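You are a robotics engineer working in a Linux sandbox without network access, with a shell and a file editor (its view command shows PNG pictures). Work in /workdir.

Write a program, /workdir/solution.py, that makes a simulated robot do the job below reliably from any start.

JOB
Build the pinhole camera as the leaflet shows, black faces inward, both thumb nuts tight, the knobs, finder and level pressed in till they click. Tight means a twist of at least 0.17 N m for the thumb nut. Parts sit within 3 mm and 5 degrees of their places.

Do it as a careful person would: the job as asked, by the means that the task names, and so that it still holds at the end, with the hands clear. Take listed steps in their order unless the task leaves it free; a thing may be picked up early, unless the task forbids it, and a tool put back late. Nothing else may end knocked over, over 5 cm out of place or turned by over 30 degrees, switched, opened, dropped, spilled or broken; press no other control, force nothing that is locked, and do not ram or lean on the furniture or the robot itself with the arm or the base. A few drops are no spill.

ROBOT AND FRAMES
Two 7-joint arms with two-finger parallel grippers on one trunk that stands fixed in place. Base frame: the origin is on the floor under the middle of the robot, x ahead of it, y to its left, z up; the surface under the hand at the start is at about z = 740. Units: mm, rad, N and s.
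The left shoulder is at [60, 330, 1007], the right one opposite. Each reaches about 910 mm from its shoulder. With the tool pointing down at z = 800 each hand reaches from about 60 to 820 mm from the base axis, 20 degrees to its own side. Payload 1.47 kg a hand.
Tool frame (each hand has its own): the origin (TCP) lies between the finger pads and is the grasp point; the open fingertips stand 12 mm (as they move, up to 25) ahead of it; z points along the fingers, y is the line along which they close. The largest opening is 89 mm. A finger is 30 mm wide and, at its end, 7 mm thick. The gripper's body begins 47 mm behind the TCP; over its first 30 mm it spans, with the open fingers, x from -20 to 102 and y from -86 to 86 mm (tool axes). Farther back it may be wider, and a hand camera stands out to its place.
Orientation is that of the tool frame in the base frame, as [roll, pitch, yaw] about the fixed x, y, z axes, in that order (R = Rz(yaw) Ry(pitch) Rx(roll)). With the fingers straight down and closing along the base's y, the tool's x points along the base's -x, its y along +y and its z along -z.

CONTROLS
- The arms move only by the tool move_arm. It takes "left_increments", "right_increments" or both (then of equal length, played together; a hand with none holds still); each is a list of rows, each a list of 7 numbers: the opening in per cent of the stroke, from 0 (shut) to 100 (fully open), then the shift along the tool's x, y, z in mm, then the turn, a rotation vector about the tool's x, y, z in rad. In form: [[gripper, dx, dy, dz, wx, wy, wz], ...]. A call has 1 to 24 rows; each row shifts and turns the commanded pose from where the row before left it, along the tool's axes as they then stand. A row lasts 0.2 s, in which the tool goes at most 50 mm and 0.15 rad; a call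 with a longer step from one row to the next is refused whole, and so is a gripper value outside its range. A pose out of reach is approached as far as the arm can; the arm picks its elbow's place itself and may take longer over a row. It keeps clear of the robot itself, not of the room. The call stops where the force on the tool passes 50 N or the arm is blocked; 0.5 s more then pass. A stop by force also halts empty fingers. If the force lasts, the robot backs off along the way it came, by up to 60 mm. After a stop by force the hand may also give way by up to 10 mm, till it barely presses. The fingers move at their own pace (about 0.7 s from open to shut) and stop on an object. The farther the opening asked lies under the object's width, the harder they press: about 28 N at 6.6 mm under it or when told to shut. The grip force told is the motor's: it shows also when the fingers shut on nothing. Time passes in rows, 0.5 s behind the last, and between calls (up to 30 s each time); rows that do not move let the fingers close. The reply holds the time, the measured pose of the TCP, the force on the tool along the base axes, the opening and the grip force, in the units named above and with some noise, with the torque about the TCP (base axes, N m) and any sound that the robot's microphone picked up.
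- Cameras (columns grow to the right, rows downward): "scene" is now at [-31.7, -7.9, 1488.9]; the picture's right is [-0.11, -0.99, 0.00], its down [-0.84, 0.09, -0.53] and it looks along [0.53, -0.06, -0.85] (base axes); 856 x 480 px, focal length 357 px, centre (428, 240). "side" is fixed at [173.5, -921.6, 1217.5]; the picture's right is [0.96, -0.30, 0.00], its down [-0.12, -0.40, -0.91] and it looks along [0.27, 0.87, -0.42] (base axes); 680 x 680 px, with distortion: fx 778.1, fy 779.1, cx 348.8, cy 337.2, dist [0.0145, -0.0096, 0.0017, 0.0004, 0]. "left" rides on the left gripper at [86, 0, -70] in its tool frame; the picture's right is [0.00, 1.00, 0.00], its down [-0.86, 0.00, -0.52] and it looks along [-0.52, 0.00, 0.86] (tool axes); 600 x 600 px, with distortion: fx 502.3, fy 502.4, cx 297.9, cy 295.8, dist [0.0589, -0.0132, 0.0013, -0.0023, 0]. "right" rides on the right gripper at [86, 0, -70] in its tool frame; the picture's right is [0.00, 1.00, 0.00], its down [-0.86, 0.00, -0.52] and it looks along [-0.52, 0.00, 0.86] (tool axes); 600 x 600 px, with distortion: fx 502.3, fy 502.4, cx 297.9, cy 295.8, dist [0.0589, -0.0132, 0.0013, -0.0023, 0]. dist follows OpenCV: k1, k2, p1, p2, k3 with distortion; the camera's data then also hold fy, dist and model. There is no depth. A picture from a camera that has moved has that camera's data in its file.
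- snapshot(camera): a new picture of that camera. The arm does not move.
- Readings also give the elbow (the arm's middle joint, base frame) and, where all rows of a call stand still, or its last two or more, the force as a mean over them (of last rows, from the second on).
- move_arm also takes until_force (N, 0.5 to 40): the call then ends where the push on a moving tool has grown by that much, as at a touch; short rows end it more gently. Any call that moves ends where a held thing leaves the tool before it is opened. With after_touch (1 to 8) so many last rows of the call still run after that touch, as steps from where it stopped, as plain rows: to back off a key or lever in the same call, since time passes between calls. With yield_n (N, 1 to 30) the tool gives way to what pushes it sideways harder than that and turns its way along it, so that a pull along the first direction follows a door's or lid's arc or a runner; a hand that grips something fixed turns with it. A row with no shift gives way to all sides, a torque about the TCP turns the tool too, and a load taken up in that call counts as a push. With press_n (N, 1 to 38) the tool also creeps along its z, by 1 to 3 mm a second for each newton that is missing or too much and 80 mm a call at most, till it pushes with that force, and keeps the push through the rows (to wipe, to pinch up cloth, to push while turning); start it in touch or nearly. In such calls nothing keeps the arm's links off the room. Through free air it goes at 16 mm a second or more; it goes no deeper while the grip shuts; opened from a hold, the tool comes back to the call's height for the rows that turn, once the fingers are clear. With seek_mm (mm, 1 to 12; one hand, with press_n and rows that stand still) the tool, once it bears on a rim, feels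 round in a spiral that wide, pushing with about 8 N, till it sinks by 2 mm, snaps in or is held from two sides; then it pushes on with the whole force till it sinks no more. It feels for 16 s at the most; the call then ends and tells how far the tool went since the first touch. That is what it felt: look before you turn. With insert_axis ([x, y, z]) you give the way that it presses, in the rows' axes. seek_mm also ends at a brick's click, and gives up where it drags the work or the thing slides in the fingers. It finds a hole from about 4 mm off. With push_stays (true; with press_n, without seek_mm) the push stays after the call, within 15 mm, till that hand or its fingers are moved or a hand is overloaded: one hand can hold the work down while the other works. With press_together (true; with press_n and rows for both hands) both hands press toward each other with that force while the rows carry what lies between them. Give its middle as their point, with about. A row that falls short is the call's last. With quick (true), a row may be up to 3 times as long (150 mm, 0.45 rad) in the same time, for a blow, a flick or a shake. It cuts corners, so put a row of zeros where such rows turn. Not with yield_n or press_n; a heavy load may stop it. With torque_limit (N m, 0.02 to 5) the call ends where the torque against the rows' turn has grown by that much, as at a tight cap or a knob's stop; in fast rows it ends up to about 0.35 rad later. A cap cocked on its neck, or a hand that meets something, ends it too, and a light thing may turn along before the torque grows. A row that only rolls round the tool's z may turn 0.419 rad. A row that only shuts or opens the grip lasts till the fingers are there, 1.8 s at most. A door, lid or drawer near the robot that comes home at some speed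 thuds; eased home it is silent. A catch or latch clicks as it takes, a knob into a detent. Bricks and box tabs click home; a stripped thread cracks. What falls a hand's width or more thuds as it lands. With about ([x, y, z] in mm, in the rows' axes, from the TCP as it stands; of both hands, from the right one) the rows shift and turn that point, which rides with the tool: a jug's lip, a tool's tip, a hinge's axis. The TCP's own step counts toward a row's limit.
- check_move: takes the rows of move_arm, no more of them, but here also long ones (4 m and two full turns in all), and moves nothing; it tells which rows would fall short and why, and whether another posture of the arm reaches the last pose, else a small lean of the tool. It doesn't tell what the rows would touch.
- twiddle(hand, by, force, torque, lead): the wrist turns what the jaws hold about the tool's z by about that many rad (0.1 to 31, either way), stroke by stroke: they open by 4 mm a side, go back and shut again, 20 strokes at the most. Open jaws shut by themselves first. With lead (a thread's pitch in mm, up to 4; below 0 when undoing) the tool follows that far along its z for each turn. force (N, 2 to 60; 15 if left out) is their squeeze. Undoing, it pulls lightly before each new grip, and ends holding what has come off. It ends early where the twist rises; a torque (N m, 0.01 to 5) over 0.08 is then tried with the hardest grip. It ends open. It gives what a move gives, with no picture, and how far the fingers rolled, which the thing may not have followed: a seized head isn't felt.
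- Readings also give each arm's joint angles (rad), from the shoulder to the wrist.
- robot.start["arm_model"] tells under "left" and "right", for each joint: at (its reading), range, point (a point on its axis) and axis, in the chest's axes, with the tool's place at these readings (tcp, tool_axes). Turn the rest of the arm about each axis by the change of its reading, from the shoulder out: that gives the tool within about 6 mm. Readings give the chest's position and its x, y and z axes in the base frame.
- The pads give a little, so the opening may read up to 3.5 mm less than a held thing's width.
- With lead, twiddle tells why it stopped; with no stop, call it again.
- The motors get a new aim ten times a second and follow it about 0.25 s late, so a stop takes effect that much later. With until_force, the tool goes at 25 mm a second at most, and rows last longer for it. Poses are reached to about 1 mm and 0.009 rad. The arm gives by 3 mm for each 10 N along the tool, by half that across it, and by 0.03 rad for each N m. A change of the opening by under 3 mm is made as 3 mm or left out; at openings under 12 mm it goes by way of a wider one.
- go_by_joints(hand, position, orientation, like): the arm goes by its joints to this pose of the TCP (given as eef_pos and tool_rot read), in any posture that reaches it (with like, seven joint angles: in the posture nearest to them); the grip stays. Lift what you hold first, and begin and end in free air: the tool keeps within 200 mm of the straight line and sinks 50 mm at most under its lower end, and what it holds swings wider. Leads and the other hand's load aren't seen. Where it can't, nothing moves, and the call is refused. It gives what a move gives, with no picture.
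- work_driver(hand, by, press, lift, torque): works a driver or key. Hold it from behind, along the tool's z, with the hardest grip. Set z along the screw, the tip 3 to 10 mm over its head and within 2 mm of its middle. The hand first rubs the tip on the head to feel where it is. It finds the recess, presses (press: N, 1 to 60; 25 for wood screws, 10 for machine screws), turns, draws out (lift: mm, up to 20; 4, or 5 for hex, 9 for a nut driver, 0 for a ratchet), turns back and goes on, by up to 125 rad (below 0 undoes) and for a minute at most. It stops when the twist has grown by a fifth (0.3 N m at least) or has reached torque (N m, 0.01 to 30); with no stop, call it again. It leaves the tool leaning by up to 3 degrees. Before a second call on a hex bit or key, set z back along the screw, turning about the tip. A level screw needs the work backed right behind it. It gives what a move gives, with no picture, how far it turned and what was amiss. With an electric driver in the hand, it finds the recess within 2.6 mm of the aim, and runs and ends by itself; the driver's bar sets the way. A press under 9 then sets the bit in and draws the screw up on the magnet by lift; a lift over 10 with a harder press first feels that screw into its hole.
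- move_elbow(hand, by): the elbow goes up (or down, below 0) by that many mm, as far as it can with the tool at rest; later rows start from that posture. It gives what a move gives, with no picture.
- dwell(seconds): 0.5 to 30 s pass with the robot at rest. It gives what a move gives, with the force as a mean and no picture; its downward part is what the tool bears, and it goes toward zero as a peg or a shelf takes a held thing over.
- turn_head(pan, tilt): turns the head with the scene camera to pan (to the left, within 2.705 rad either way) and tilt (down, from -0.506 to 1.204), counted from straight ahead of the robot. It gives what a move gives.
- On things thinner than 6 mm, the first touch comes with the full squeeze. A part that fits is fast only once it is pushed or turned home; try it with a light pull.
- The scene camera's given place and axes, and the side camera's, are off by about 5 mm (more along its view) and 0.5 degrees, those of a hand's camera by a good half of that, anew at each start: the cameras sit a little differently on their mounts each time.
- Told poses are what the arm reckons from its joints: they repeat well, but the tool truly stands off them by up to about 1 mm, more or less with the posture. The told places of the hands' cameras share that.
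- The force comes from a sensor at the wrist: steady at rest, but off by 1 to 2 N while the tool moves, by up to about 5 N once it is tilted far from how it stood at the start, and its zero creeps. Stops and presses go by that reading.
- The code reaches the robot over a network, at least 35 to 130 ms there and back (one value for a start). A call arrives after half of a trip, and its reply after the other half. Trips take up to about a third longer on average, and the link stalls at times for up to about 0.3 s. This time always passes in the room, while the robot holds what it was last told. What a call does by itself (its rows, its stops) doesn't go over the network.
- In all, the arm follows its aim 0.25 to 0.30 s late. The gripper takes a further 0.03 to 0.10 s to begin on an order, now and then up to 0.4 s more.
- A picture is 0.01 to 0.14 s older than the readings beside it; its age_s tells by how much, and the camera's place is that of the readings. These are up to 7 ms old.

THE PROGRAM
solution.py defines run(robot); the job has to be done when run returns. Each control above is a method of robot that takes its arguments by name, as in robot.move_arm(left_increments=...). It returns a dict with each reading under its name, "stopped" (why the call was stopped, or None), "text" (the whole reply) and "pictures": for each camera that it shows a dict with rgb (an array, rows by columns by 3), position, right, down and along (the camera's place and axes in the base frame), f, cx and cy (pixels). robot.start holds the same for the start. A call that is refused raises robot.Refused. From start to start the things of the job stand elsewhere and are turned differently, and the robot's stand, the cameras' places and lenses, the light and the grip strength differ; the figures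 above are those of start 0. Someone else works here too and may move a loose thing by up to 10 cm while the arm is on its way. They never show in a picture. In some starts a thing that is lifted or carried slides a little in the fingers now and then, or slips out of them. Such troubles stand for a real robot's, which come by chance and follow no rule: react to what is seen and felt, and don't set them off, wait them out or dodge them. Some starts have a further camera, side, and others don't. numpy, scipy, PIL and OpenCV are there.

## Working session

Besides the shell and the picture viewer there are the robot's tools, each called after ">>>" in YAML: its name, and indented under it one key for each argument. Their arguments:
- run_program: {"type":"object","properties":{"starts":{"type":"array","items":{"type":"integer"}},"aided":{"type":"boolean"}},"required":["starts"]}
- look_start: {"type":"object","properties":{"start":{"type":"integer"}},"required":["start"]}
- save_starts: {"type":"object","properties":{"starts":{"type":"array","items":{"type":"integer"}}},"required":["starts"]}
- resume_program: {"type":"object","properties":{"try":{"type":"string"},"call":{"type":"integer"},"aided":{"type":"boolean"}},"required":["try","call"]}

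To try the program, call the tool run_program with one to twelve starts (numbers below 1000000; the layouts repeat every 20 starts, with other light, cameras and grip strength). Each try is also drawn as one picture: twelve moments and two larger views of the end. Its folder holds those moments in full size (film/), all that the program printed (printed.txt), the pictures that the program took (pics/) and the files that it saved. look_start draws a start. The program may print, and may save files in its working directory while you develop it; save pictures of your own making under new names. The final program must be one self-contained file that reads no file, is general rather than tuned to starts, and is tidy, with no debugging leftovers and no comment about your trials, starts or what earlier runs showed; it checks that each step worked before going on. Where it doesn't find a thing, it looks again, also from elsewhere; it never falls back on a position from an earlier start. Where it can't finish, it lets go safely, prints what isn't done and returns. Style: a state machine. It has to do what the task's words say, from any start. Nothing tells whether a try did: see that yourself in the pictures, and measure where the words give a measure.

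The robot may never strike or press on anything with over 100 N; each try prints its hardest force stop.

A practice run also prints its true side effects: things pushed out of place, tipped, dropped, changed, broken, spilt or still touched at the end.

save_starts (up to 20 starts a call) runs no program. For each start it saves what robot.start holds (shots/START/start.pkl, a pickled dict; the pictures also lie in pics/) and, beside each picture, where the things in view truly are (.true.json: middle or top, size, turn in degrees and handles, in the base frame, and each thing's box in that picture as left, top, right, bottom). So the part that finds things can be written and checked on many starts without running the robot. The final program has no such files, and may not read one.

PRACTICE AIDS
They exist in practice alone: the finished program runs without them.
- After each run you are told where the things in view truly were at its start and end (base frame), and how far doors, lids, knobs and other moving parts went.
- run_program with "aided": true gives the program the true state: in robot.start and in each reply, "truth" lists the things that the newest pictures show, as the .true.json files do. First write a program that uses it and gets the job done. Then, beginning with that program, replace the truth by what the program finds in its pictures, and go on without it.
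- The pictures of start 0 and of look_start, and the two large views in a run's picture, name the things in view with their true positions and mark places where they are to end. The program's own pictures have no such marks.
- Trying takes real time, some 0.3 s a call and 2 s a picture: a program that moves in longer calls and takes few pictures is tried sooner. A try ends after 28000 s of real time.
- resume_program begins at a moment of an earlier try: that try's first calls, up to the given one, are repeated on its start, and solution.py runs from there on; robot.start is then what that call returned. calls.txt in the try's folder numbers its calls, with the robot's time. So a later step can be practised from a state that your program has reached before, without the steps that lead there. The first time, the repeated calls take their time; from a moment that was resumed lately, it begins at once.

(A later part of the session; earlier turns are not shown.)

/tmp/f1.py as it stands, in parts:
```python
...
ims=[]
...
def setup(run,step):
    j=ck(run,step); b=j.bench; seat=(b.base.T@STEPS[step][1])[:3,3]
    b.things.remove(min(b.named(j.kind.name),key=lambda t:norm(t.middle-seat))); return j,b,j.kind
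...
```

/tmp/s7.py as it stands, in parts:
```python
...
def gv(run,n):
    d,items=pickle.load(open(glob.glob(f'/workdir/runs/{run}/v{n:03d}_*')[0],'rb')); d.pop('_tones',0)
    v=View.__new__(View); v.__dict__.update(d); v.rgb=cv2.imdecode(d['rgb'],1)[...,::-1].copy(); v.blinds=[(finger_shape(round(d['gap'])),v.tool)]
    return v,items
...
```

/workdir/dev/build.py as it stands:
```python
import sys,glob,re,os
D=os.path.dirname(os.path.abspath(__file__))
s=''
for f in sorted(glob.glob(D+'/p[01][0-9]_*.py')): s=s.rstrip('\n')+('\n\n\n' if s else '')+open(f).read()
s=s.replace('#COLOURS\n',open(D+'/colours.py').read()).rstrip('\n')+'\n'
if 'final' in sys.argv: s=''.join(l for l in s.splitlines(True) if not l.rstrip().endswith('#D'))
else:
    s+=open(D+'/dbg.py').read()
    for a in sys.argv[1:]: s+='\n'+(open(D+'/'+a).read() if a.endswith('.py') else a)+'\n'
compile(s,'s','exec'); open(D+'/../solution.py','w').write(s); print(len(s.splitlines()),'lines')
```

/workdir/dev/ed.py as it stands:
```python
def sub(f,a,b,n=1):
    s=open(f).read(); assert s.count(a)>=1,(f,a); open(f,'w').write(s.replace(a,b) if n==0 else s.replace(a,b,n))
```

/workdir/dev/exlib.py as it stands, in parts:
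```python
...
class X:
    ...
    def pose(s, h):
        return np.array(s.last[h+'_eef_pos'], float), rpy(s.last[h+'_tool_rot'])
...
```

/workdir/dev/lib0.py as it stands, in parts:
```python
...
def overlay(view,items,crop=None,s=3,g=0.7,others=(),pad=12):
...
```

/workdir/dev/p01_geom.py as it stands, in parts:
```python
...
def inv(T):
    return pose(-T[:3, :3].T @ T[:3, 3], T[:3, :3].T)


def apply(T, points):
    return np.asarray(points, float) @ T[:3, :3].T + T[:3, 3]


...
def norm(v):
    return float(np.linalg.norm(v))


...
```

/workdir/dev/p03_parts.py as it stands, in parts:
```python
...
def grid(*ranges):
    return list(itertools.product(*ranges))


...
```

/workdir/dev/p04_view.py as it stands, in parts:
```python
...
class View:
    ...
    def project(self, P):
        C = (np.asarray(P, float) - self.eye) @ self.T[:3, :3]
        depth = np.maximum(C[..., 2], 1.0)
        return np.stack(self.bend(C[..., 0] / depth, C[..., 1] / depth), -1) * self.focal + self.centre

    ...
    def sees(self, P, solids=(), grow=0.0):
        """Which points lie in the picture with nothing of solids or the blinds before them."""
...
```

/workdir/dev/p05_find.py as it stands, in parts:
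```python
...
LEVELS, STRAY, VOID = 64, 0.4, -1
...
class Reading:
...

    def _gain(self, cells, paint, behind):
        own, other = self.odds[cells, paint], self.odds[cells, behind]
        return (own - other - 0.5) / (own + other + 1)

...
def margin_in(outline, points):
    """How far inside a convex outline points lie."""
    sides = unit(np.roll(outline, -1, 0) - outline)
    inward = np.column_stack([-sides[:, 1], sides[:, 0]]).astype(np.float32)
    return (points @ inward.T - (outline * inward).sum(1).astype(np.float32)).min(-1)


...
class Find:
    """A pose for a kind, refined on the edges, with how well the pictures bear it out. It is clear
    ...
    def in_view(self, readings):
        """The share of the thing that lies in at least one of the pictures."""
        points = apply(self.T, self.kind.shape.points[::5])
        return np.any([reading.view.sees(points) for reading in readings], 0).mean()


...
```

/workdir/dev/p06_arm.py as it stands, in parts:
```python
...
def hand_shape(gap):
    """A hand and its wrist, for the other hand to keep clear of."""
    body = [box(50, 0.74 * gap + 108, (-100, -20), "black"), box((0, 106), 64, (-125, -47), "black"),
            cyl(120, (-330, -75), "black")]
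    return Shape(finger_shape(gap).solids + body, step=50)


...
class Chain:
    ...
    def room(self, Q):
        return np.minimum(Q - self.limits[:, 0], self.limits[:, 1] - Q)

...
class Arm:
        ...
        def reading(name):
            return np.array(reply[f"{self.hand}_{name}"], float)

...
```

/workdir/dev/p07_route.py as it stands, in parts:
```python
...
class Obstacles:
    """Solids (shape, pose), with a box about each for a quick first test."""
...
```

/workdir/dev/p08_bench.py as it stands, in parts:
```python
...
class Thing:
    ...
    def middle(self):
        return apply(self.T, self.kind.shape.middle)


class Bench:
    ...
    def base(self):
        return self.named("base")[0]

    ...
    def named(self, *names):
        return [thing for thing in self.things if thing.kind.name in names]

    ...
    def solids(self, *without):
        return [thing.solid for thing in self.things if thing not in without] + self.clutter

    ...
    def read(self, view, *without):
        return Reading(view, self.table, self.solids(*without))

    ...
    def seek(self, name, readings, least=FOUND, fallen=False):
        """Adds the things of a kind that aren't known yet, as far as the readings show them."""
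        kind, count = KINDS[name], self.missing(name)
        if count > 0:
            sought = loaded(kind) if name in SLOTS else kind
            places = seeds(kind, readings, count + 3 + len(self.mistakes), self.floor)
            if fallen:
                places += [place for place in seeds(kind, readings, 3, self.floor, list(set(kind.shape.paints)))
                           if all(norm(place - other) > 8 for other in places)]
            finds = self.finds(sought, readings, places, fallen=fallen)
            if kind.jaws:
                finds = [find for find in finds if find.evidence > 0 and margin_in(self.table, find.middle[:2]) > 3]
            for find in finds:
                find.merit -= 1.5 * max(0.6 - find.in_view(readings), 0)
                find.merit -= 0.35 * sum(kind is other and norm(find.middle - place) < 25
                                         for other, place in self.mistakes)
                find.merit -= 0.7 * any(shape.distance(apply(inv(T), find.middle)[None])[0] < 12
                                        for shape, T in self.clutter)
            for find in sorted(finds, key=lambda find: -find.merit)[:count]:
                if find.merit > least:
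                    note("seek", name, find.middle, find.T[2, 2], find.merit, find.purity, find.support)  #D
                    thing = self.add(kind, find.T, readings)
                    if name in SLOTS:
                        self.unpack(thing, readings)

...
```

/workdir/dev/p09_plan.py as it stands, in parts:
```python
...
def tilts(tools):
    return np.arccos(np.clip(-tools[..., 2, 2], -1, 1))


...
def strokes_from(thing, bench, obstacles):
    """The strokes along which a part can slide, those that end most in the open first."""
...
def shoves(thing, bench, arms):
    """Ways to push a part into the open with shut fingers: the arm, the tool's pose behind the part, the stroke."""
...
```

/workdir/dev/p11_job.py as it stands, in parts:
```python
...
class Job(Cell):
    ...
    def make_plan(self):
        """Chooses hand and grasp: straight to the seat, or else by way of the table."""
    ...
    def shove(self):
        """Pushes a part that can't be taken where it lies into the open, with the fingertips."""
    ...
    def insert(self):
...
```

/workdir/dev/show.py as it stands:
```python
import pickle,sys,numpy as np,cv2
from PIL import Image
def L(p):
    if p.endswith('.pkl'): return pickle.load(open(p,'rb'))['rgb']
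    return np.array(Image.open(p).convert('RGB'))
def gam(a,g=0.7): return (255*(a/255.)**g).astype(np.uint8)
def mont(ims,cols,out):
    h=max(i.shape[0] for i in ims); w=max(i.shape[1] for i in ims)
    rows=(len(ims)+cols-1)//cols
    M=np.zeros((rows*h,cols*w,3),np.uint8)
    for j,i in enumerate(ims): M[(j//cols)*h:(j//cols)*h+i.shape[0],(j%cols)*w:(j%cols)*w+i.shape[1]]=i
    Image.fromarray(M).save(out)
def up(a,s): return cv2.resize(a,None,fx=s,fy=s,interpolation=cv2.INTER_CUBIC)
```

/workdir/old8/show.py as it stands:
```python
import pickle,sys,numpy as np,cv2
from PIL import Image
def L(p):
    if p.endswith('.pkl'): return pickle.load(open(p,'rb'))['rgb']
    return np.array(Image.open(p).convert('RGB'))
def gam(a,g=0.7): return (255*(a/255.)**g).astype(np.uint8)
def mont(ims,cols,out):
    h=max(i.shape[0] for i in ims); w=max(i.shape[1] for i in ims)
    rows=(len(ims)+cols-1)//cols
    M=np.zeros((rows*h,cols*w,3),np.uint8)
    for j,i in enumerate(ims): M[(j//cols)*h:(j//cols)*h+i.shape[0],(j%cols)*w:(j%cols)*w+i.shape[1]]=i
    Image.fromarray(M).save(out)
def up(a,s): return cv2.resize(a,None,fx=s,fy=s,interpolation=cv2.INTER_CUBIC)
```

```bash
cd /workdir/dev; cat p09_plan.py
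```

```text
# ---------------------------------------------------------------- planning a pick and a place

BACK_OFF, ROOMY, STEEPEST = 45.0, 5.0, math.radians(62)
GAZE = turn(y=-0.545)


class Grasp:
    """The tool's pose G in a part's frame when the jaws are shut on its width. The grasps of a
    family differ only by a shift."""

    def __init__(self, G, width, cost, family):
        self.G, self.width, self.cost, self.family = G, width, cost, family


def finger_poses(kind, jaw):
    """The tool's poses for a jaw, with their angles: at some depths past each of its aims, and as
    deep as the table allows under a part that lies on it."""
    y, u, up = jaw.frame[:3, 1], jaw.frame[:3, 0], jaw.frame[:3, 2]
    points, radii = hand_balls(round(jaw.width))
    floors = [(-rest[2] * (k, k, 1), kind.shape.lowest(rest)) for rest in kind.rests if abs(rest[2] @ y) < 0.1
              for k in (BOTH if kind.spin != 1 else (1,))]
    for (a, height), angle in grid(jaw.aims, np.radians(range(-165 if kind.spin == 1 else 0, 181, 15))):
        z = math.sin(angle) * u - math.cos(angle) * up
        G = pose(apply(jaw.frame, (a, 0, height)) - tip_at(jaw.width) * z, np.column_stack([cross(y, z), y, z]))
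        deepest = [(far - 1.2 - (apply(G, points) @ down + radii).max()) / (z @ down)
                   for down, far in floors if z @ down > 0.45]
        for depth in [depth for depth in deepest if depth < 21] + [2, 4, 6.5, 9, 12, 16, 21]:
            yield G @ shift(z=depth), angle


def closes(shape, G, width):
    """Whether nothing of a part that is wider than width lies between the fingers."""
    x, y, z = apply(inv(G), shape.points).T
    back = tip_at(width) - z
    return not ((back > 0) & (back < 50) & (np.abs(x) < np.minimum(16, 12 + 0.8 * back))
                & (np.abs(y) > width / 2 + 0.7)).any()


@functools.lru_cache(maxsize=None)
def grasps(kind):
    """The ways to hold a part. A good one covers much of it, near its middle, and goes deep."""
    found, itself = [], Obstacles([(kind.shape, np.eye(4))])
    for jaw in kind.jaws:
        faces = apply(jaw.frame, [(a, 0, z) for u0, u1, z0, z1 in jaw.faces
                                  for a in np.arange(u0 + 0.5, u1) for z in np.arange(z0 + 0.5, z1)])
        points, radii = hand_balls(round(jaw.width + 4))
        reach, tried = tip_at(jaw.width), set()
        for G, angle in finger_poses(kind, jaw):
            cell, local = (angle, *np.round(G[:3, 3] / 1.5)), apply(inv(G), faces)
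            back = reach - local[:, 2]
            held = local[(back > 0.5) & (back < 34) & (np.abs(local[:, 0]) < np.minimum(14, 11 + 0.8 * back))]
            span = math.sqrt(held.var(0).sum()) if len(held) > 8 and cell not in tried else 0.0
            tried.add(cell)
            if span > 1.6 and itself.room(apply(G, points), radii, 1.0) > 0.6 and closes(kind.shape, G, jaw.width):
                lever, deep = norm(cross(kind.shape.middle - G[:3, 3], G[:3, 2])), reach - held[:, 2].min()
                cost = (jaw.cost + 4 / min(span, 6) + 8 / deep + 0.25 * np.clip(11 - deep, 0, 5)
                        + 0.02 * (lever + deep + max(deep - 20, 0)))
                found += [Grasp(G @ turn(z=roll), jaw.width, cost, (jaw.axis, angle, roll)) for roll in (0, math.pi)]
    return found


def tilts(tools):
    return np.arccos(np.clip(-tools[..., 2, 2], -1, 1))


def room_for(poses, gap, obstacles, enough=ROOMY):
    """The least room that the hand has at poses."""
    points, radii = swept(poses, *hand_balls(round(gap)))
    floor = (points[:, 2] - radii).min() - TABLE
    return floor if floor < 0 else min(3 * floor - 1.5, obstacles.room(points, radii, enough))


def backed(tool, *distances):
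    return [tool @ shift(z=-distance) for distance in distances]


class Site:
    """Where a part is taken or let go: its pose, the tool's, the opening, and how much too high."""

    def __init__(self, part, tool, gap, early):
        self.part, self.tool, self.gap, self.early = part, tool, gap, early


def opening(tool, width, obstacles):
    """Ways to come at a part: the opening, no height, and the cost of the tightness."""
    shut = room_for([tool], width, obstacles)
    for spare, cost in ((16, 0.0), (10, 0.4), (6, 1.2)):
        gap = min(max(width + spare, 13), STROKE)
        room = shut if shut < 1 else min(shut, room_for(backed(tool, 0, 12, 26, BACK_OFF), gap, obstacles))
        if room >= 1:
            yield gap, 0.0, cost + 2.5 * (1 / room - 1 / ROOMY)


def letting_go(tool, width, obstacles, fall):
    """Ways to let a part go: the opening, the height over its seat, and their cost."""
    gap = max(width + 6, 13)
    for early in np.linspace(0, fall, 1 + math.ceil(fall / 2)):
        high = raised(tool, early)
        room = room_for([high], width, obstacles)
        if room >= 0.9:
            room = min(room, room_for([raised(high, 12), raised(high, 30)], width, obstacles),
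                       room_for(backed(high, 0, 12, 30), gap, obstacles))
        if room >= 0.9:
            yield gap, early, 0.15 * early + 2 * (1 / room - 1 / ROOMY)
            if room > 2.5:
                return


class Sites:
    """The poses that a part has, or may get if a fall is given, and how the arms can serve them."""

    def __init__(self, poses, solids, fall=None, costs=0.0, steepest=STEEPEST):
        self.poses, self.obstacles, self.fall, self.costs = np.array(poses), Obstacles(solids), fall, costs
        self.steepest, self.strains, self.ways = steepest, {}, {}

    def leaning(self, grasp):
        tools = self.poses @ grasp.G
        askew = np.abs(tools[:, 2, 1])
        fair = (tilts(tools) < self.steepest) & (askew < (0.3 if self.fall is not None or len(self.poses) > 4 else 0.55))
        flat = np.maximum(tilts(tools @ GAZE) - 0.8, 0) * (self.fall is not None)
        return np.where(fair, 2.5 * tilts(tools) ** 2 + 4 * flat ** 2 + 6 * askew + self.costs, np.inf)

    def strain(self, arm, grasp):
        """For each pose, how awkward the arm stands; the same for all grasps of a family."""
        if (arm, grasp.family) not in self.strains:
            self.strains[arm, grasp.family] = costs = self.leaning(grasp)
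            fair = np.flatnonzero(np.isfinite(costs))
            tools = self.poses[fair] @ grasp.G
            Q, strain = arm.chain.solve(np.concatenate([tools, raised(tools, 90)]), arm.q)
            for k, q, cost in zip(fair, Q, strain.reshape(2, -1).max(0)):
                free = np.isfinite(cost) and self.obstacles.room(*arm.chain.forearm(q)) > 10
                costs[k] += cost + 0.1 * abs(q[6] - arm.q[6]) if free else np.inf
        return self.strains[arm, grasp.family]

    def way(self, grasp, k):
        if (grasp, k) not in self.ways:
            tool = self.poses[k] @ grasp.G
            ways = (opening(tool, grasp.width, self.obstacles) if self.fall is None
                    else letting_go(tool, grasp.width, self.obstacles, self.fall))
            self.ways[grasp, k] = min(((cost, Site(self.poses[k], tool, gap, early)) for gap, early, cost in ways),
                                      key=lambda way: way[0], default=(np.inf, None))
        return self.ways[grasp, k]

    def best(self, arm, grasp):
        """The cheapest site for an arm and a grasp, after its cost."""
        strain, best = self.strain(arm, grasp), (np.inf, None)
        for k in np.argsort(strain):
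            if strain[k] >= best[0] - 0.1:
                break
            cost, site = self.way(grasp, k)
            best = (cost + strain[k], site) if cost + strain[k] < best[0] else best
        return best


class Plan:
    def __init__(self, arm, grasp, pick, place, cost):
        self.arm, self.grasp, self.pick, self.place, self.cost, self.then = arm, grasp, pick, place, cost, None
        self.sort = arm, grasp.family, *np.round(pick.tool[:3, 0]), *np.round(place.tool[:3, 0])


def plans(kind, picks, places, arms):
    """Ways to take a part from one of picks to one of places, the cheapest first.

    arms maps each arm to the cost of using it.
    """
    bounds = [(grasp.cost + extra + picks.strain(arm, grasp).min() + places.strain(arm, grasp).min(), arm, grasp)
              for grasp in grasps(kind) if np.isfinite(picks.leaning(grasp).min(initial=np.inf)
                                                       + places.leaning(grasp).min(initial=np.inf))
              for arm, extra in arms.items()]
    waiting = []
    for bound, arm, grasp in sorted(bounds, key=lambda item: item[0]) + [(np.inf, None, None)]:
        waiting.sort(key=lambda plan: plan.cost)
        while waiting and waiting[0].cost < bound + 0.3:
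            yield waiting.pop(0)
        if not np.isfinite(bound):
            return
        first, pick = picks.best(arm, grasp)
        second, place = places.best(arm, grasp) if pick else (np.inf, None)
        if place:
            waiting.append(Plan(arm, grasp, pick, place, grasp.cost + arms[arm] + first + second))


def squared(kind, T):
    """A round part's pose spun about its axis so that its y is level."""
    if kind.spin or abs(T[2, 2]) > 0.995:
        return T
    return T @ turn(z=math.atan2(T[2, 1], T[2, 0]))


def alike(kind, T):
    return [squared(kind, T) @ likeness for likeness in kind.likenesses()]


def free_spots(kind, bench, solids):
    """Three places on the table with room for a part, the handiest first, each with its cost."""
    places = np.array([(x, y, TABLE + 10) for x, y in grid(range(280, 700, 20), range(-460, 461, 20))])
    room = np.min([shape.distance(apply(inv(T), places)) for shape, T in solids]
                  + [margin_in(bench.table, places[:, :2])], 0) - kind.shape.radius
    worth = np.minimum(room, 50) - 0.08 * np.linalg.norm((places[:, :2] - (470, 0)) * (1.5, 0.6), axis=1)
    spots = []
    for k in np.argsort(-worth):
        if len(spots) < 3 and all(norm(places[k] - spot) > 90 for spot, _ in spots):
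            spots.append((places[k], 0.03 * (worth.max() - worth[k])))
    return spots


def rests_from(kind, T):
    """The ways in which a part may be put down: those of its kind, and as it lay at pose T."""
    ups = np.array(alike(kind, T))[:, 2, :3]
    lay = max(kind.rests, key=lambda rest: (ups @ rest[2]).max())
    return [rest for rest in kind.stands if not np.allclose(rest, lay)] + [lay]


def stages(kind, rests, bench, solids):
    """Free places on the table where a part may be put down to be taken anew."""
    obstacles, poses, costs = Obstacles(solids), [], []
    for (spot, cost), rest, yaw in grid(free_spots(kind, bench, solids), rests, np.arange(12) * math.pi / 6):
        spins = (0, math.pi) if kind.spin != 1 and abs(rest[2, 2]) < 0.5 else (0,)
        for R in (rot(yaw * UP) @ rest @ rot(spin * UP) for spin in spins):
            T = pose((*(spot - R @ kind.shape.middle)[:2], TABLE + kind.shape.lowest(R)), R)
            points = apply(T, kind.shape.points[::3])
            if obstacles.room(points, np.zeros(len(points))) > 12:
                poses.append(T)
                costs.append(cost)
    fall = 5.0 if kind.name in ("level", "thumb nut") else 1.0
    return Sites(np.reshape(poses, (-1, 4, 4)), solids, fall, np.array(costs))


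def leading_on(kind, stops, goals, arms, limit=np.inf):
    """Adds to the cost of each of stops that of the way on to goals, which must be under limit."""
    again, onward = Sites(stops.poses, stops.obstacles.solids), np.full(len(stops.poses), np.inf)
    for goal in goals:
        for plan in itertools.islice(plans(kind, again, goal, arms), 150):
            costs = plan.cost - again.best(plan.arm, plan.grasp)[0] + again.strain(plan.arm, plan.grasp)
            for k in np.flatnonzero(costs < np.minimum(onward - 0.5, plan.cost + 3)):
                onward[k] = min(onward[k], costs[k] + again.way(plan.grasp, k)[0])
            if plan.cost > min(limit, onward.min() + 3):
                break
    stops.costs = stops.costs + np.where(onward < limit, onward, np.inf)
    return stops


def servings(kind, sites, arm):
    """The cheaper ways for an arm to serve one of sites: cost, grasp and site, none much like another."""
    ways = {}
    for grasp in sorted(grasps(kind), key=lambda grasp: grasp.cost):
        key = grasp.family, *np.round(apply(grasp.G, (0, 0, tip_at(grasp.width))) / 16)
        if key not in ways and np.isfinite(sites.leaning(grasp).min()):
            cost, site = sites.best(arm, grasp)
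            if site:
                ways[key] = cost + grasp.cost, grasp, site
    return sorted(ways.values(), key=lambda way: way[0])[:40]


def meeting(kind, giver, give, taker, take):
    """A pose in the air for a part in which both arms hold it easily, or None."""
    across = unit(give.G[:3, 2] - take.G[:3, 2] - (give.G - take.G)[:3, 3] / 250)
    other = unit(cross(across, np.eye(3)[np.abs(across).argmin()]))
    frame = pose(kind.shape.middle, np.column_stack([other, across, cross(other, across)]))
    poses = np.array([shift(450, 0, TABLE + 230) @ turn(z=yaw + math.pi * (giver.side > 0)) @ turn(y=pitch) @ inv(frame)
                      for yaw, pitch in grid((0, -0.5, 0.5), np.arange(12) * math.pi / 6)])
    costs = sum(arm.chain.solve(poses @ grasp.G, arm.q)[1] + tilts(poses @ grasp.G) ** 2
                for arm, grasp in ((giver, give), (taker, take)))
    return poses[costs.argmin()] if costs.min() < 8 else None


def handovers(kind, picks, seats, arms):
    """Plans by which one hand takes a part and gives it to the other, which goes on by plan.then."""
    pairs = [(first[0] + second[0], giver, first, taker, second) for giver, taker in itertools.permutations(arms)
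             for first, second in grid(servings(kind, picks, giver), servings(kind, seats, taker))]
    for cost, giver, (_, give, pick), taker, (_, take, seat) in sorted(pairs, key=lambda pair: pair[0])[:1500]:
        hand = Obstacles([(hand_shape(round(give.width + 12)), give.G)])
        if hand.room(*swept(backed(take.G, 0, BACK_OFF), *hand_balls(round(take.width + 16)))) > 12:
            part = meeting(kind, giver, give, taker, take)
            if part is not None:
                plan = Plan(giver, give, pick, Site(part, part @ give.G, give.width + 12, 0.0), cost)
                plan.then = Plan(taker, take, Site(part, part @ take.G, take.width + 16, 0.0), seat, cost)
                yield plan



def strokes_from(thing, bench, obstacles):
    """The strokes along which a part can slide, those that end most in the open first."""
    points, centre = apply(thing.T, thing.kind.shape.points), apply(thing.T, thing.kind.shape.centroid)
    upper = points[points[:, 2] > points[:, 2].min() + 1.5][::3]
    tight, found = obstacles.room(upper, np.zeros(len(upper)), 1.5) - 0.7, []
    for bearing, far in grid(np.arange(24) * math.pi / 12, (35, 60, 100)):
        stroke = far * rot(bearing * UP)[:, 0]
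        passed, end = np.vstack([upper + share * stroke for share in np.linspace(0.1, 1, 10)]), centre + stroke
        if (obstacles.room(passed, np.zeros(len(passed)), 2.0) > tight and margin_in(bench.table, end[:2]) > 50
                and bench.floor(end[:2]) == bench.floor(centre[:2])):
            found.append((0.12 * far - obstacles.room(end[None] + 70 * UP, np.zeros(1), 70.0), stroke))
    return [stroke for _, stroke in sorted(found, key=lambda item: item[0])]


def shoves(thing, bench, arms):
    """Ways to push a part into the open with shut fingers: the arm, the tool's pose behind the part, the stroke."""
    obstacles, (tips, radii) = Obstacles(bench.solids(thing)), hand_balls(0)
    points, centre = apply(thing.T, thing.kind.shape.points), apply(thing.T, thing.kind.shape.centroid)
    for stroke in strokes_from(thing, bench, obstacles):
        frame, tools = pose(centre * (1, 1, 0), rot(math.atan2(stroke[1], stroke[0]) * UP)), []
        ahead, aside, high = apply(inv(frame), points).T
        back = ahead[np.abs(aside) < 14].min() - 4
        floor = bench.floor(apply(frame, (back - 7, 0, 0))[:2])
        for lean, toward, spin in grid((0, 0.3, 0.55), np.arange(4) * QUARTER, np.arange(4) * QUARTER):
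            T = turn(z=toward) @ turn(y=lean) @ turn(z=spin) @ pose(rotation=DOWN)
            ends = apply(T, tips[radii == 0])
            low = ends[ends[:, 2] < ends[:, 2].min() + max(high.max() - floor, 1)]
            tool = frame @ shift(back - low[:, 0].max(), -low[:, 1].mean(), floor - low[:, 2].min()) @ T
            path = [raised(tool, 25)] + [pose(share * stroke + 2.5 * UP) @ tool for share in np.linspace(0, 1, 7)]
            if (lean or not toward) and room_for(path, 0, obstacles) > 1.5:
                tools.append(tool)
        for arm in arms if tools and floor < high.max() - 1 else ():
            costs = arm.chain.solve(tools, arm.q)[1] + 4 * tilts(np.array(tools))
            if costs.min() < 5:
                yield arm, tools[costs.argmin()], stroke
```

```bash
cd /workdir/dev; export OMP_NUM_THREADS=1; cat /tmp/s7.py; cat /tmp/s8.py; cat > /tmp/f3.py <<'E'
import sys; sys.path.insert(0,'/tmp')
from f1 import *
for run,step,ns in (('038_start76',16,(99,100,101)),('038_start105',16,(152,153,154)),('038_start100',9,(65,66)),('038_start101',3,(14,17)),('038_start102',18,(126,127)),('038_start106',3,(14,))):
    for n in ns:
        j,b,kind=setup(run,step); v=gv(run,n)[0]; t=time.time(); k=len(b.things); r=b.read(v); r0=b.read(v); sol=b.solids()
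        b.seek(kind.name,[r],0.65,True)
        if len(b.things)>k:
            T=b.things[-1].T; P=apply(T,kind.shape.points); f=Find(kind,T,[r0],sol)
            pen=Obstacles(sol).room(P,np.zeros(len(P)))
            px=np.clip(v.project(P)//2,0,299).astype(int); void=(r0.paint[px[:,1],px[:,0]]==VOID).mean()
            print(run,n,'t %.1f'%(time.time()-t),b.things[-1].middle.round(),'pen %.1f void %.2f inview %.2f area %.0f margin %.0f'%(pen,void,f.in_view([r0]),f.area,margin_in(b.table,P[:,:2]).min()),flush=True)
E
python /tmp/f3.py -q 2>&1 | cut -c1-200
```

```text
import sys; sys.path.insert(0,'/workdir/dev')
from off import *
import glob
def gv(run,n):
    d,items=pickle.load(open(glob.glob(f'/workdir/runs/{run}/v{n:03d}_*')[0],'rb')); d.pop('_tones',0)
    v=View.__new__(View); v.__dict__.update(d); v.rgb=cv2.imdecode(d['rgb'],1)[...,::-1].copy(); v.blinds=[(finger_shape(round(d['gap'])),v.tool)]
    return v,items
def case(run,step,ns,T0=None,plan=True):
    print('=====',run,step); j=ck(run,step); j.within_reach=lambda p:True; b=j.bench
    vs=[gv(run,n) for n in ns]; T=vs[0][1][0][1]
    th=min(b.named(j.kind.name),key=lambda t:norm(t.T[:3,3]-T[:3,3])); th.T=T if T0 is None else T0(T); th.slotted=False; j.thing=th
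    for k in range(len(vs)):
        f=b.refind(th,[v for v,_ in vs[:k+1]],True); f=b.doubt; print('found',f.middle,f.T[2,:3],f.merit,f.support)
    th.T=f.T; t=time.time()
    try: j.make_plan(); print('place',j.plan.place.part[:3,3],j.plan.place.part[2,:3])
    except Trouble as e: print('TROUBLE',e)
    print('t',time.time()-t); return j
if __name__=='__main__':
    case('024_start41',11,(66,67)); case('024_start40',11,(63,64)); case('024_start50',11,(61,)); case('024_start44',3,(25,))
    for r in ('024_start48','024_start49'):
        n=int(sorted(glob.glob(f'/workdir/runs/{r}/v*inspect*'))[-1].split('/v')[-1][:3]); case(r,8,(n,))
import sys; sys.path.insert(0,'/workdir/dev')
from off import *
import off
def chain(j,thing,depth=0):
    out=''; j.thing=thing; j.stagings=0; j.shunned=set(); j.within_reach=lambda p:True
    while True:
        t=time.time()
        try: j.make_plan()
        except Trouble: return out+' NOWAY(%.0fs)'%(time.time()-t)
        p=j.plan; hand=getattr(p,'then',None)
        out+=' %s%s%.1f/%d-%d'%('H' if hand else 'S'*j.staging,p.arm.hand[0],p.cost,tilts(p.pick.tool)*57.3+.5,tilts(p.place.tool)*57.3+.5)+('e%d'%p.place.early if p.place.early>1 else '')+('(%.0fs)'%(time.time()-t) if time.time()-t>6 else '')
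        if hand: out+='>%.1f/%d-%d'%(hand.cost,tilts(hand.pick.tool)*57.3+.5,tilts(hand.place.tool)*57.3+.5)
        if not j.staging or hand: return out
        thing.T=p.place.part; thing.slotted=False; j.stagings+=1
if __name__=='__main__':
  for run in sys.argv[1:]:
    j=ck(run,0); b=j.bench; line=run
    for step in range(19):
        j.step=step; things=b.named(j.kind.name); seat=(b.base.T@STEPS[step][1])[:3,3]
        if things:
            th=min(things,key=lambda t:norm(t.middle-seat)); line+=' |'+j.kind.name[:4]+chain(j,th); b.things.remove(th)
        else: line+=' |MISSING '+j.kind.name
        b.build(step)
    print(line,flush=True)
038_start76 99 t 0.8 [ 803. -321.  749.] pen -0.7 void 0.41 inview 0.73 area 126 margin 174
038_start76 100 t 1.0 [ 570. -216.  749.] pen 19.9 void 0.00 inview 1.00 area 558 margin 260
038_start105 152 t 1.0 [388. 181. 749.] pen -3.7 void 0.00 inview 1.00 area 433 margin 175
038_start105 153 t 0.7 [389.  30. 748.] pen -7.1 void 0.14 inview 0.86 area 162 margin 177
038_start105 154 t 0.9 [381. 184. 749.] pen -0.3 void 0.00 inview 1.00 area 449 margin 173
038_start100 65 t 0.8 [534.  98. 783.] pen -11.0 void 0.00 inview 1.00 area 1934 margin 312
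038_start101 14 t 1.0 [462. 194. 768.] pen -1.2 void 0.00 inview 1.00 area 2270 margin 250
038_start101 17 t 1.2 [462. 194. 769.] pen -0.3 void 0.00 inview 1.00 area 2153 margin 250
038_start102 126 t 0.1 [596. 185. 755.] pen 20.0 void 0.00 inview 1.00 area 1577 margin 273
038_start102 127 t 0.6 [595. 185. 755.] pen 20.0 void 0.00 inview 1.00 area 1333 margin 272
038_start106 14 t 1.5 [ 227. -104.  772.] pen 9.7 void 0.36 inview 1.00 area 1271 margin 9
```

```bash
cd /workdir/dev; export OMP_NUM_THREADS=1; python - <<'E'
from ed import sub
sub('p05_find.py','''        """The share of the thing that lies in at least one of the pictures."""
        points = apply(self.T, self.kind.shape.points[::5])
        return np.any([reading.view.sees(points) for reading in readings], 0).mean()''','''        """The share of the thing that lies before a known backdrop in at least one of the pictures."""
        points = apply(self.T, self.kind.shape.points[::5])
        return np.any([reading.shows(points) for reading in readings], 0).mean()''')
sub('p05_find.py','''    def _gain(self, cells, paint, behind):''','''    def shows(self, points):
        u, v = np.clip(self.view.project(points), 0, self.view.size - 1).astype(int).T
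        return self.view.sees(points) & (self.paint[v // 2, u // 2] != VOID)

    def _gain(self, cells, paint, behind):''')
sub('p08_bench.py','''find.merit -= 1.5 * max(0.6 - find.in_view(readings), 0)''','''find.merit -= 2 * max((0.85 if fallen else 0.6) - find.in_view(readings), 0)''')
E
python build.py; grep -n "def sees" -A4 p04_view.py; cat d1.py; python /tmp/f3.py 2>&1 | grep -v "^leaning" | cut -c1-200
```

```text
3036 lines
66:    def sees(self, P, solids=(), grow=0.0):
67-        """Which points lie in the picture with nothing of solids or the blinds before them."""
68-        seen = self.within(self.project(P))
69-        rays = P - self.eye
70-        reach = 1 - 0.5 / np.linalg.norm(rays, axis=1)
from ds import *
import sys,time
M=pickle.load(open('mounts.pkl','rb'))
REC=[]
_f=Bench.finds
def finds(self,kind,*a,**k):
    global FOUND
    import lib0; lib0.FOUND=-9; r=_f(self,kind,*a,**k); lib0.FOUND=FOUND
    REC.append((kind.name,self.missing(kind.name),r)); return [f for f in r if f.merit>FOUND]
Bench.finds=finds
def process(i):
    views=[load(i,f'{h}_{n}',M[i,h]) for h in HANDS for n in('s0','s1')]
    b=Bench(); b.survey(views,load(i,'scene'),('tray','rack','base')+LARGE); b.survey(views,load(i,'scene'),SMALL); return b,views
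if __name__=='__main__':
  out={}
  for i in map(int,sys.argv[1:]):
    REC.clear(); t=time.time(); b,views=process(i); t=time.time()-t
    tr=truth_items(truth(i)); s=f'{i} {t:.0f}s cl{[(int(T[0,3]),int(T[1,3]),int(sh.hi[0])) for sh,T in b.clutter]}'
    for name,n,r in REC:
        k=KINDS[name]; s+=f' |{name[:7]}'
        for j,f in enumerate(r[:n+1]):
            e=[(apart(f.T@Lk@pose(k.shape.middle),T@pose(k.shape.middle))) for kk,Ts in tr if kk is k for T in Ts for Lk in (k.likenesses() if name!='rack' else [np.eye(4),turn(z=math.pi)])]
            e=min(e,key=lambda x:x[0]+10*x[1]) if e else (0,0)
            if j<n: s+=f' {f.merit:.2f}'+(f'!{e[0]:.0f}/{math.degrees(e[1]):.0f}' if e[0]>6 or e[1]>.2 else '')
            elif f.merit>.4: s+=f' ({f.merit:.2f})'
    print(s,[n for n in KINDS if b.missing(n)],flush=True)
    pickle.dump(([(t.kind.name,t.T) for t in b.things],[(sh.hi[0],T) for sh,T in b.clutter],b.table),open(f'/tmp/bench{i}.pkl','wb'))
seek level [781.5 -313.4 749.4] 0.00 0.83 0.91 0.63
038_start76 99 t 1.1 [ 782. -313.  749.] pen -1.3 void 0.35 inview 0.63 area 168 margin 196
seek level [569.9 -215.5 749.0] -1.00 1.46 0.93 0.73
038_start76 100 t 1.3 [ 570. -216.  749.] pen 19.9 void 0.00 inview 1.00 area 558 margin 260
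seek level [387.7 181.0 749.4] -0.00 1.19 0.78 0.69
038_start105 152 t 0.9 [388. 181. 749.] pen -3.7 void 0.00 inview 1.00 area 433 margin 175
seek level [388.8 29.8 748.5] 0.79 0.67 0.08 0.59
038_start105 153 t 0.7 [389.  30. 748.] pen -7.1 void 0.14 inview 0.86 area 162 margin 177
seek level [381.4 184.4 749.4] 0.00 1.12 0.84 0.57
038_start105 154 t 0.9 [381. 184. 749.] pen -0.3 void 0.00 inview 1.00 area 449 margin 173
seek window panel [534.0 98.2 783.1] 0.95 1.40 0.91 0.69
038_start100 65 t 0.4 [534.  98. 783.] pen -11.0 void 0.00 inview 1.00 area 1934 margin 312
seek baffle [462.2 193.8 768.2] -0.52 1.45 0.90 0.75
038_start101 14 t 1.8 [462. 194. 768.] pen -1.2 void 0.00 inview 1.00 area 2270 margin 250
seek baffle [462.3 194.0 769.3] -0.52 1.40 0.86 0.74
038_start101 17 t 1.3 [462. 194. 769.] pen -0.3 void 0.00 inview 1.00 area 2153 margin 250
seek shutter [595.6 185.2 754.8] -0.00 1.47 0.69 0.77
038_start102 126 t 0.2 [596. 185. 755.] pen 20.0 void 0.00 inview 1.00 area 1577 margin 273
seek shutter [595.1 185.0 754.8] -0.00 1.33 0.71 0.68
038_start102 127 t 0.7 [595. 185. 755.] pen 20.0 void 0.00 inview 1.00 area 1333 margin 272
seek baffle [226.9 -104.4 772.1] 0.33 1.02 0.95 0.68
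038_start106 14 t 1.2 [ 227. -104.  772.] pen 9.7 void 0.36 inview 0.64 area 1271 margin 9
```

```bash
cd /workdir/dev; export OMP_NUM_THREADS=1; cat ds.py | head -20; (python d1.py $(seq 20 39) > /tmp/d1.out 2>&1 &) ; cat /tmp/e5.py; cat off.py
```

```text
from tr1 import *
import glob
def folder(i): return glob.glob(f'{D}/../runs/01[12]_start{i}/')[0]
def truth(i): return json.load(open(f'{D}/../shots/{i}/pics/000_scene.true.json'))['things']
def load(i,name,err=None):
    p=folder(i)+name+'.pkl'
    if not os.path.exists(p): return None
    d=pickle.load(open(p,'rb')); v=View(d); v.told=v.T
    if err is not None: v.T=v.T@err
    if 'tool' in d: v.tool=d['tool']; v.blinds=[(finger_shape(89),d['tool'])]
    return v
import sys; sys.path.insert(0,'/tmp')
from s7 import *
from s8 import chain
j=ck('038_start103',10); j.within_reach=lambda p:True; b=j.bench; kind=j.kind
v,items=gv('038_start103',57); T=items[0][1]
th=b.named('pinhole plate')[0]; th.T=T; th.slotted=False; th.sure=True; j.thing=th
print(T)
for dz in (0,0.3,1):
    S=Sites(alike(kind,raised(T,dz)),[]); out={}
    for g in grasps(kind):
        c=S.leaning(g)
        for k in np.flatnonzero(np.isfinite(c)):
            cost,site=S.way(g,k)
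            if site: key=(g.family[0],round(g.family[1]*57.3),round(tilts(site.tool)*57.3)); out[key]=min(out.get(key,99),round(float(cost+g.cost),1))
    print(dz,sorted(out.items()))
print(sorted({(g.family[0],round(g.family[1]*57.3)) for g in grasps(kind)}))
print(chain(j,th))
p=free_spots(kind,b,b.solids(th))[0][0]; th.T=pose((p[0]-T[0,3],p[1]-T[1,3],0))@T; print(chain(j,th))
# offline access to a checkpoint:  from off import *; job=ck('013_start3',2)
import os,sys
QUIET="-q" in sys.argv; sys.argv=[a for a in sys.argv if a!="-q"]; os.chdir('/tmp'); sys.path.insert(0,'/workdir/dev')
os.system('python /workdir/dev/build.py >/dev/null') if '-b' in sys.argv else None
exec(compile(open('/workdir/solution.py').read(),'/workdir/solution.py','exec'))
np.set_printoptions(precision=2,suppress=True,linewidth=160)
def note(*a): QUIET or print(*map(_f,a))
class _R:
    start=None; Refused=KeyError
    def check_move(self,**k): return {}
def ck(run,step):
    j=restore(_R(),f'/workdir/runs/{run}/ck{step:02d}.pkl'); j.step=step; return j
def checkpoint(j): pass
```

```bash
cd /workdir/dev; export OMP_NUM_THREADS=1; cat > /tmp/g1.py <<'E'
import sys; sys.path.insert(0,'/tmp')
from f1 import *
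def chain(j,thing):
    out=''; j.thing=thing; j.stagings=0; j.shunned=set(); j.within_reach=lambda p:True; j.troubles=1; b=j.bench
    for it in range(8):
        t=time.time()
        try: nxt=j.make_plan()
        except Trouble: return out+' NOWAY(%.0fs)'%(time.time()-t)
        if nxt==j.shove:
            t1=time.time(); arms=sorted(j.arms,key=lambda arm:-arm.side*thing.middle[1]); s=next(shoves(thing,b,arms),None)
            if s is None: return out+' NOSHOVE(%.0f+%.0fs)'%(t1-t,time.time()-t1)
            arm,tool,stroke=s; out+=' shove(%s %d deg %s %.0f+%.0fs)'%(arm.hand[0],tilts(tool)*57.3,stroke[:2].round(),t1-t,time.time()-t1)
            j.last=(tool,stroke,thing.T.copy()); thing.T=pose(0.92*stroke)@thing.T; continue
        p=j.plan; hand=p.then
        out+=' %s%s%.1f/%d-%d'%('H' if hand else 'S'*j.staging,p.arm.hand[0],p.cost,tilts(p.pick.tool)*57.3+.5,tilts(p.place.tool)*57.3+.5)+('(%.0fs)'%(time.time()-t) if time.time()-t>6 else '')
        if hand: out+='>%.1f/%d-%d'%(hand.cost,tilts(hand.pick.tool)*57.3+.5,tilts(hand.place.tool)*57.3+.5)
        if not j.staging or hand: return out
        thing.T=p.place.part; thing.slotted=False; j.stagings+=1
    return out+' ...'
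if __name__=='__main__':
  for run,step,n in (('038_start103',10,57),('038_start105',16,160)):
    j=ck(run,step); b=j.bench; v,items=gv(run,n); T=items[0][1]
    th=min(b.named(j.kind.name),key=lambda t:norm(t.T[:3,3]-T[:3,3])); th.T=T; th.slotted=False; th.sure=True
    print(run,th.middle,T[2,:3],chain(j,th),flush=True)
    if hasattr(j,'last'):
        tool,stroke,T0=j.last
        im=overlay(v,[(j.kind.shape,T0),(j.kind.shape,pose(stroke)@T0),(hand_shape(0),tool)],(0,0,600,600),1.0); ims.append(im)
  mont(ims,2,'/workdir/v/a.png')
E
python /tmp/g1.py -q 2>&1 | tail -20 | cut -c1-250
```

```text
038_start103 [477.06  74.02 741.21] [-0. -1. -0.]  shove(r 31 deg [-25.  25.] 6+0s) Hr19.7/0-41>19.7/49-0
038_start105 [381.17 184.29 749.46] [-1. -0.  0.]  NOSHOVE(47+2s)
```

```bash
cd /workdir/dev; export OMP_NUM_THREADS=1; cat > /tmp/g2.py <<'E'
import sys; sys.path.insert(0,'/tmp')
from g1 import *
run,step,n='038_start105',16,160
j=ck(run,step); b=j.bench; v,items=gv(run,n); T=items[0][1]
th=min(b.named(j.kind.name),key=lambda t:norm(t.T[:3,3]-T[:3,3])); th.T=T; th.slotted=False; th.sure=True
ob=Obstacles(b.solids(th)); print(inv(b.base.T)@T, j.kind.shape.lo,j.kind.shape.hi)
print([s[:2].round() for s in strokes_from(th,b,ob)])
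print([(t.kind.name,t.middle.round()) for t in b.things], [(s.hi,T[:3,3]) for s,T in b.clutter])
ims.append(overlay(v,[(j.kind.shape,T),b.base.solid],(0,0,600,600),1.0)); v=gv(run,154)[0]; ims.append(overlay(v,[(j.kind.shape,T),b.base.solid],(0,0,600,600),1.0)); mont(ims,2,'/workdir/v/a.png')
E
python /tmp/g2.py -q 2>&1 | tail -20 | cut -c1-600; cat /tmp/d1.out | cut -c1-260
```

```text
[[  0.    -0.88   0.47 -69.71]
 [  0.     0.47   0.88 -54.06]
 [ -1.    -0.     0.     9.46]
 [  0.     0.     0.     1.  ]] [-9.4 -9.4 -6.3] [ 9.4  9.4 11.8]
[array([-60.,   0.]), array([-58., -16.]), array([-52., -30.]), array([-100.,    0.]), array([-97., -26.]), array([-87., -50.]), array([-71., -71.]), array([-58.,  16.]), array([-52.,  30.]), array([-35.,   0.]), array([-97.,  26.]), array([-34.,  -9.]), array([-34.,   9.]), array([-42., -42.]), array([-30., -17.]), array([-30.,  17.]), array([-50., -87.]), array([-25.,  25.]), array([-25., -25.]), array([-17.,  30.]), array([-30., -52.]), array([-18., -30.]), array([-9., 34.]), array([-26., -97.]), array([ -9., -34.]), array([ 0., 35.]), array([-16., -58.])]
[('base', array([425., 111., 794.])), ('leaflet', array([753.,  73., 872.])), ('prop', array([796.,  71., 820.])), ('tray', array([ 528., -139.,  758.])), ('rack', array([378., 375., 760.])), ('shutter', array([468., 290., 792.])), ('finder', array([226.,  22., 749.])), ('level', array([381., 184., 749.]))] [(array([ 45.12,  45.12, 100.  ]), array([770., 536., 740.])), (array([ 34.23,  34.23, 100.  ]), array([ 802., -352.,  740.]))]
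20 7s cl[(772, 328, 48), (808, -552, 40)] |tray 1.47 (1.00) |rack 1.68 (0.54) |base 1.72 |end blo 1.63 1.63 (0.50) |film ro 1.56 |finder 0.88 (0.57) |level 1.22 (0.63) |thumb n 1.52 1.51 |knob 1.69 0.15 (1.18) []
21 7s cl[(768, 534, 47), (802, -354, 38)] |tray 1.42 (1.02) |rack 1.58 |base 1.65 |front p 1.39 |end blo 1.75 1.66!3/180 (0.54) |film ro 1.41 |finder 0.86 |level 1.07 |thumb n 1.57 1.35 |knob 1.46 1.39 []
22 7s cl[(908, -360, 44), (912, 542, 60)] |tray 1.45 (1.12) |rack 1.61 |base 1.70 |front p 1.48 |end blo 1.61 1.50 (1.21) |film ro 1.42 |finder 0.88 |level 0.98 |thumb n 1.53 1.41 |knob 1.47 1.42 (0.97) []
23 6s cl[(911, -455, 40), (894, 440, 60)] |tray 1.52 (1.11) |rack 1.66 |base 1.70 (0.57) |front p 1.41 |end blo 1.67 1.50 |film ro 1.43 |finder 1.53 |level 0.94 (0.76) |thumb n 1.54 1.24 (0.71) |knob 1.58 1.16 []
24 6s cl[(832, 344, 26), (838, -498, 42)] |tray 1.41 (0.92) |rack 1.61 |base 1.54 (0.57) |front p 1.27 (0.40) |end blo 1.54 1.33 |film ro 1.38 |finder 0.81 (0.44) |level 1.00 (0.42) |thumb n 1.37!214/49 1.35 |knob 1.60 1.30 (0.62) []
25 5s cl[(766, 544, 37), (800, -350, 28)] |tray 1.36 (1.11) |rack 1.66 |base 1.58 |end blo 1.65 1.42 (0.55) |film ro 1.34 |finder 1.62 |level 0.95 |thumb n 1.52 1.49 (0.49) |knob 1.52 1.45 []
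26 6s cl[(776, 418, 59), (814, -454, 43)] |tray 1.46 (1.03) |rack 1.69 |base 1.67 |front p 1.46 |end blo 1.58 1.48 (0.66) |film ro 1.57 |finder 0.81 (0.55) |level 1.11 (0.74) |thumb n 1.55 1.40 |knob 1.43 1.11 []
27 6s cl[(842, -353, 38), (848, 538, 60)] |tray 1.39 (1.06) |rack 1.70 |base 1.64 |front p 1.53 |end blo 1.69 1.28!2/180 |film ro 1.52 |finder 0.66 (0.60) |level 1.13 (0.49) |thumb n 1.42 1.41 |knob 1.38 1.36 (1.09) []
28 6s cl[(770, 482, 47), (806, -401, 43)] |tray 1.38 (1.06) |rack 1.68 |base 1.49 |front p 1.52 |end blo 1.47 1.43 (0.57) |film ro 1.33 |finder 0.96 |level 0.91 |thumb n 1.55 1.23 |knob 1.64 1.61 (0.41) []
29 7s cl[(824, 328, 37), (848, -562, 36)] |tray 1.36 (1.02) |rack 1.47 |base 1.53 |front p 1.35!3/180 |end blo 1.62 1.42 (0.46) |film ro 1.24 |finder 1.22 |level 1.11 |thumb n 1.34 1.34 |knob 1.37 1.09 []
30 6s cl[(851, -409, 40), (846, 480, 60)] |tray 1.40 (1.12) |rack 1.55 |base 1.60 |front p 0.56!3/179 |end blo 1.41 1.31 |film ro 1.46 |finder 0.95 (0.44) |level 0.91 |thumb n 1.57 1.21 (0.55) |knob 1.42 1.35 (0.90) ['front panel']
31 7s cl[(896, -407, 40), (890, 476, 60)] |tray 1.42 (1.14) |rack 1.57 |base 1.44 |front p 1.46 |end blo 1.50 1.39 |film ro 1.34 |finder 0.79 |level 0.98 (0.46) |thumb n 1.44 1.42 (1.06) |knob 1.31 1.30 []
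```

View /workdir/v/a.png

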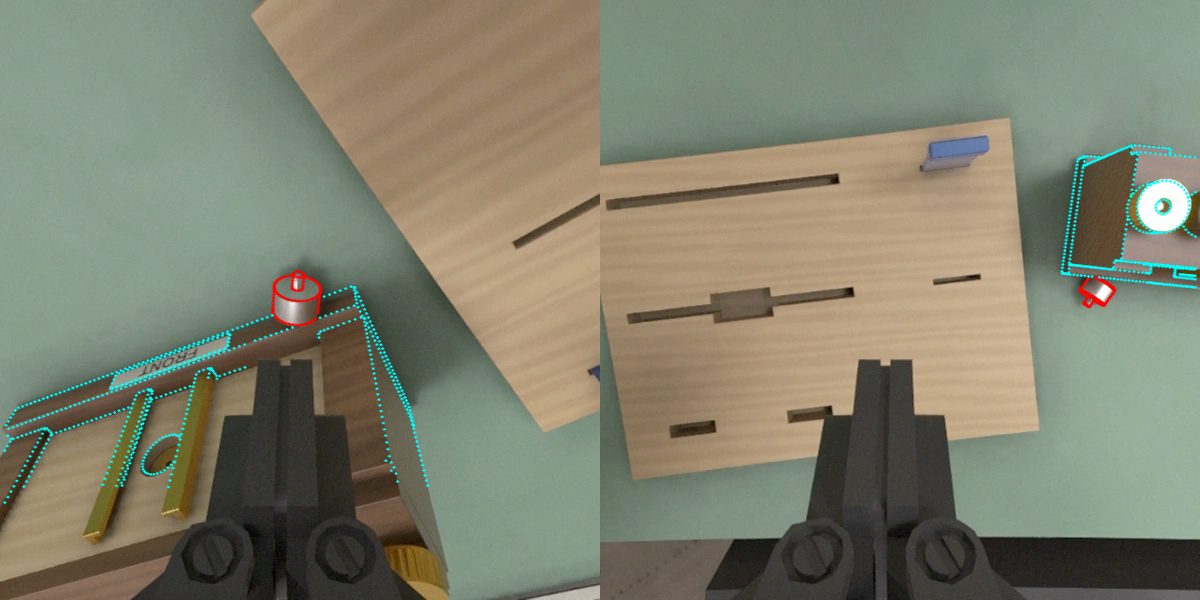

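```bash
cd /workdir/dev; export OMP_NUM_THREADS=1; python - <<'E'
from ed import sub
sub('p09_plan.py','''    for stroke in strokes_from(thing, bench, obstacles):
''','''    for offset, stroke in grid((0, 7, -7), strokes_from(thing, bench, obstacles)):
''')
sub('p09_plan.py','''back = ahead[np.abs(aside) < 14].min() - 4''','''back = ahead[np.abs(aside - offset) < 16].min() - 4''')
sub('p09_plan.py','''-low[:, 1].mean(), floor''','''offset - low[:, 1].mean(), floor''')
sub('p09_plan.py','''                yield plan



def''','''                yield plan


def''')
E
python build.py;  python /tmp/g1.py -q 2>&1 | tail -20 | cut -c1-250; tail -8 /tmp/d1.out | cut -c1-260
```

```text
3035 lines
038_start103 [477.06  74.02 741.21] [-0. -1. -0.]  shove(r 31 deg [-25.  25.] 5+0s) Hr19.7/0-41>19.7/49-0
038_start105 [381.17 184.29 749.46] [-1. -0.  0.]  NOSHOVE(42+7s)
32 8s cl[(927, -466, 42), (920, 438, 60)] |tray 1.47 (1.11) |rack 1.54 |base 1.52 |front p 1.42 |end blo 1.55 1.28!2/180 (0.58) |film ro 1.31 |finder 0.85 (0.66) |level 1.05 (0.75) |thumb n 1.36 1.34 (0.70) |knob 1.76 1.50 (1.20) []
33 6s cl[(824, 344, 21), (852, -516, 43)] |tray 1.46 |rack 1.63 |base 1.62 |front p 1.58 |end blo 1.63 1.53 (0.51) |film ro 1.55 |finder 0.86 |level 1.10 |thumb n 1.56 1.33 |knob 1.51 1.28 []
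34 6s cl[(772, 384, 40), (789, -522, 34)] |tray 1.38 (1.07) |rack 1.70 |base 1.73 |front p 1.40 |end blo 1.53 1.39 (0.58) |film ro 1.59 |finder 0.54 |level 0.98 (1.08) |thumb n 1.54 1.34 (0.72) |knob 1.43 1.37 ['finder']
35 6s cl[(828, 344, 21), (850, -514, 42)] |tray 1.39 (1.01) |rack 1.67 |base 1.37 |front p 1.54 |end blo 1.51 1.35 |film ro 1.08 |finder 0.92 |level 1.35 |thumb n 1.64 1.19 |knob 1.30 1.27 []
36 6s cl[(906, -559, 44), (906, 328, 60)] |tray 1.51 (1.09) |rack 1.69 |base 1.67 |front p 1.41 |end blo 1.71 1.64 |film ro 1.47 |finder 0.88 |level 1.19 |thumb n 1.56 1.51 |knob 1.63 1.62 []
37 6s cl[(768, 330, 43), (789, -543, 43)] |tray 1.38 (1.03) |rack 1.57 |base 1.64 |front p 1.48 |end blo 1.73 1.35 |film ro 1.30 |finder 0.98 |level 0.96 |thumb n 1.62 1.40 (0.63) |knob 1.43 1.33 (0.41) []
38 6s cl[(910, -502, 41), (907, 387, 60)] |tray 1.48 (1.08) |rack 1.55 |base 1.45 |front p 0.87!32/0 |end blo 1.55 1.33 |film ro 1.46 |finder 0.85 |level 0.83 |thumb n 1.36 1.27 (0.88) |knob 1.54 1.33 (0.93) []
39 5s cl[(871, -402, 43), (852, 498, 60)] |tray 1.36 (1.03) |rack 1.62 |base 1.52 (0.41) |end blo 1.45 1.34 (0.78) |film ro 1.50 |finder 0.75 |level 1.06 (0.63) |thumb n 1.43 1.34 (0.61) |knob 1.52 1.38 (0.81) []
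```

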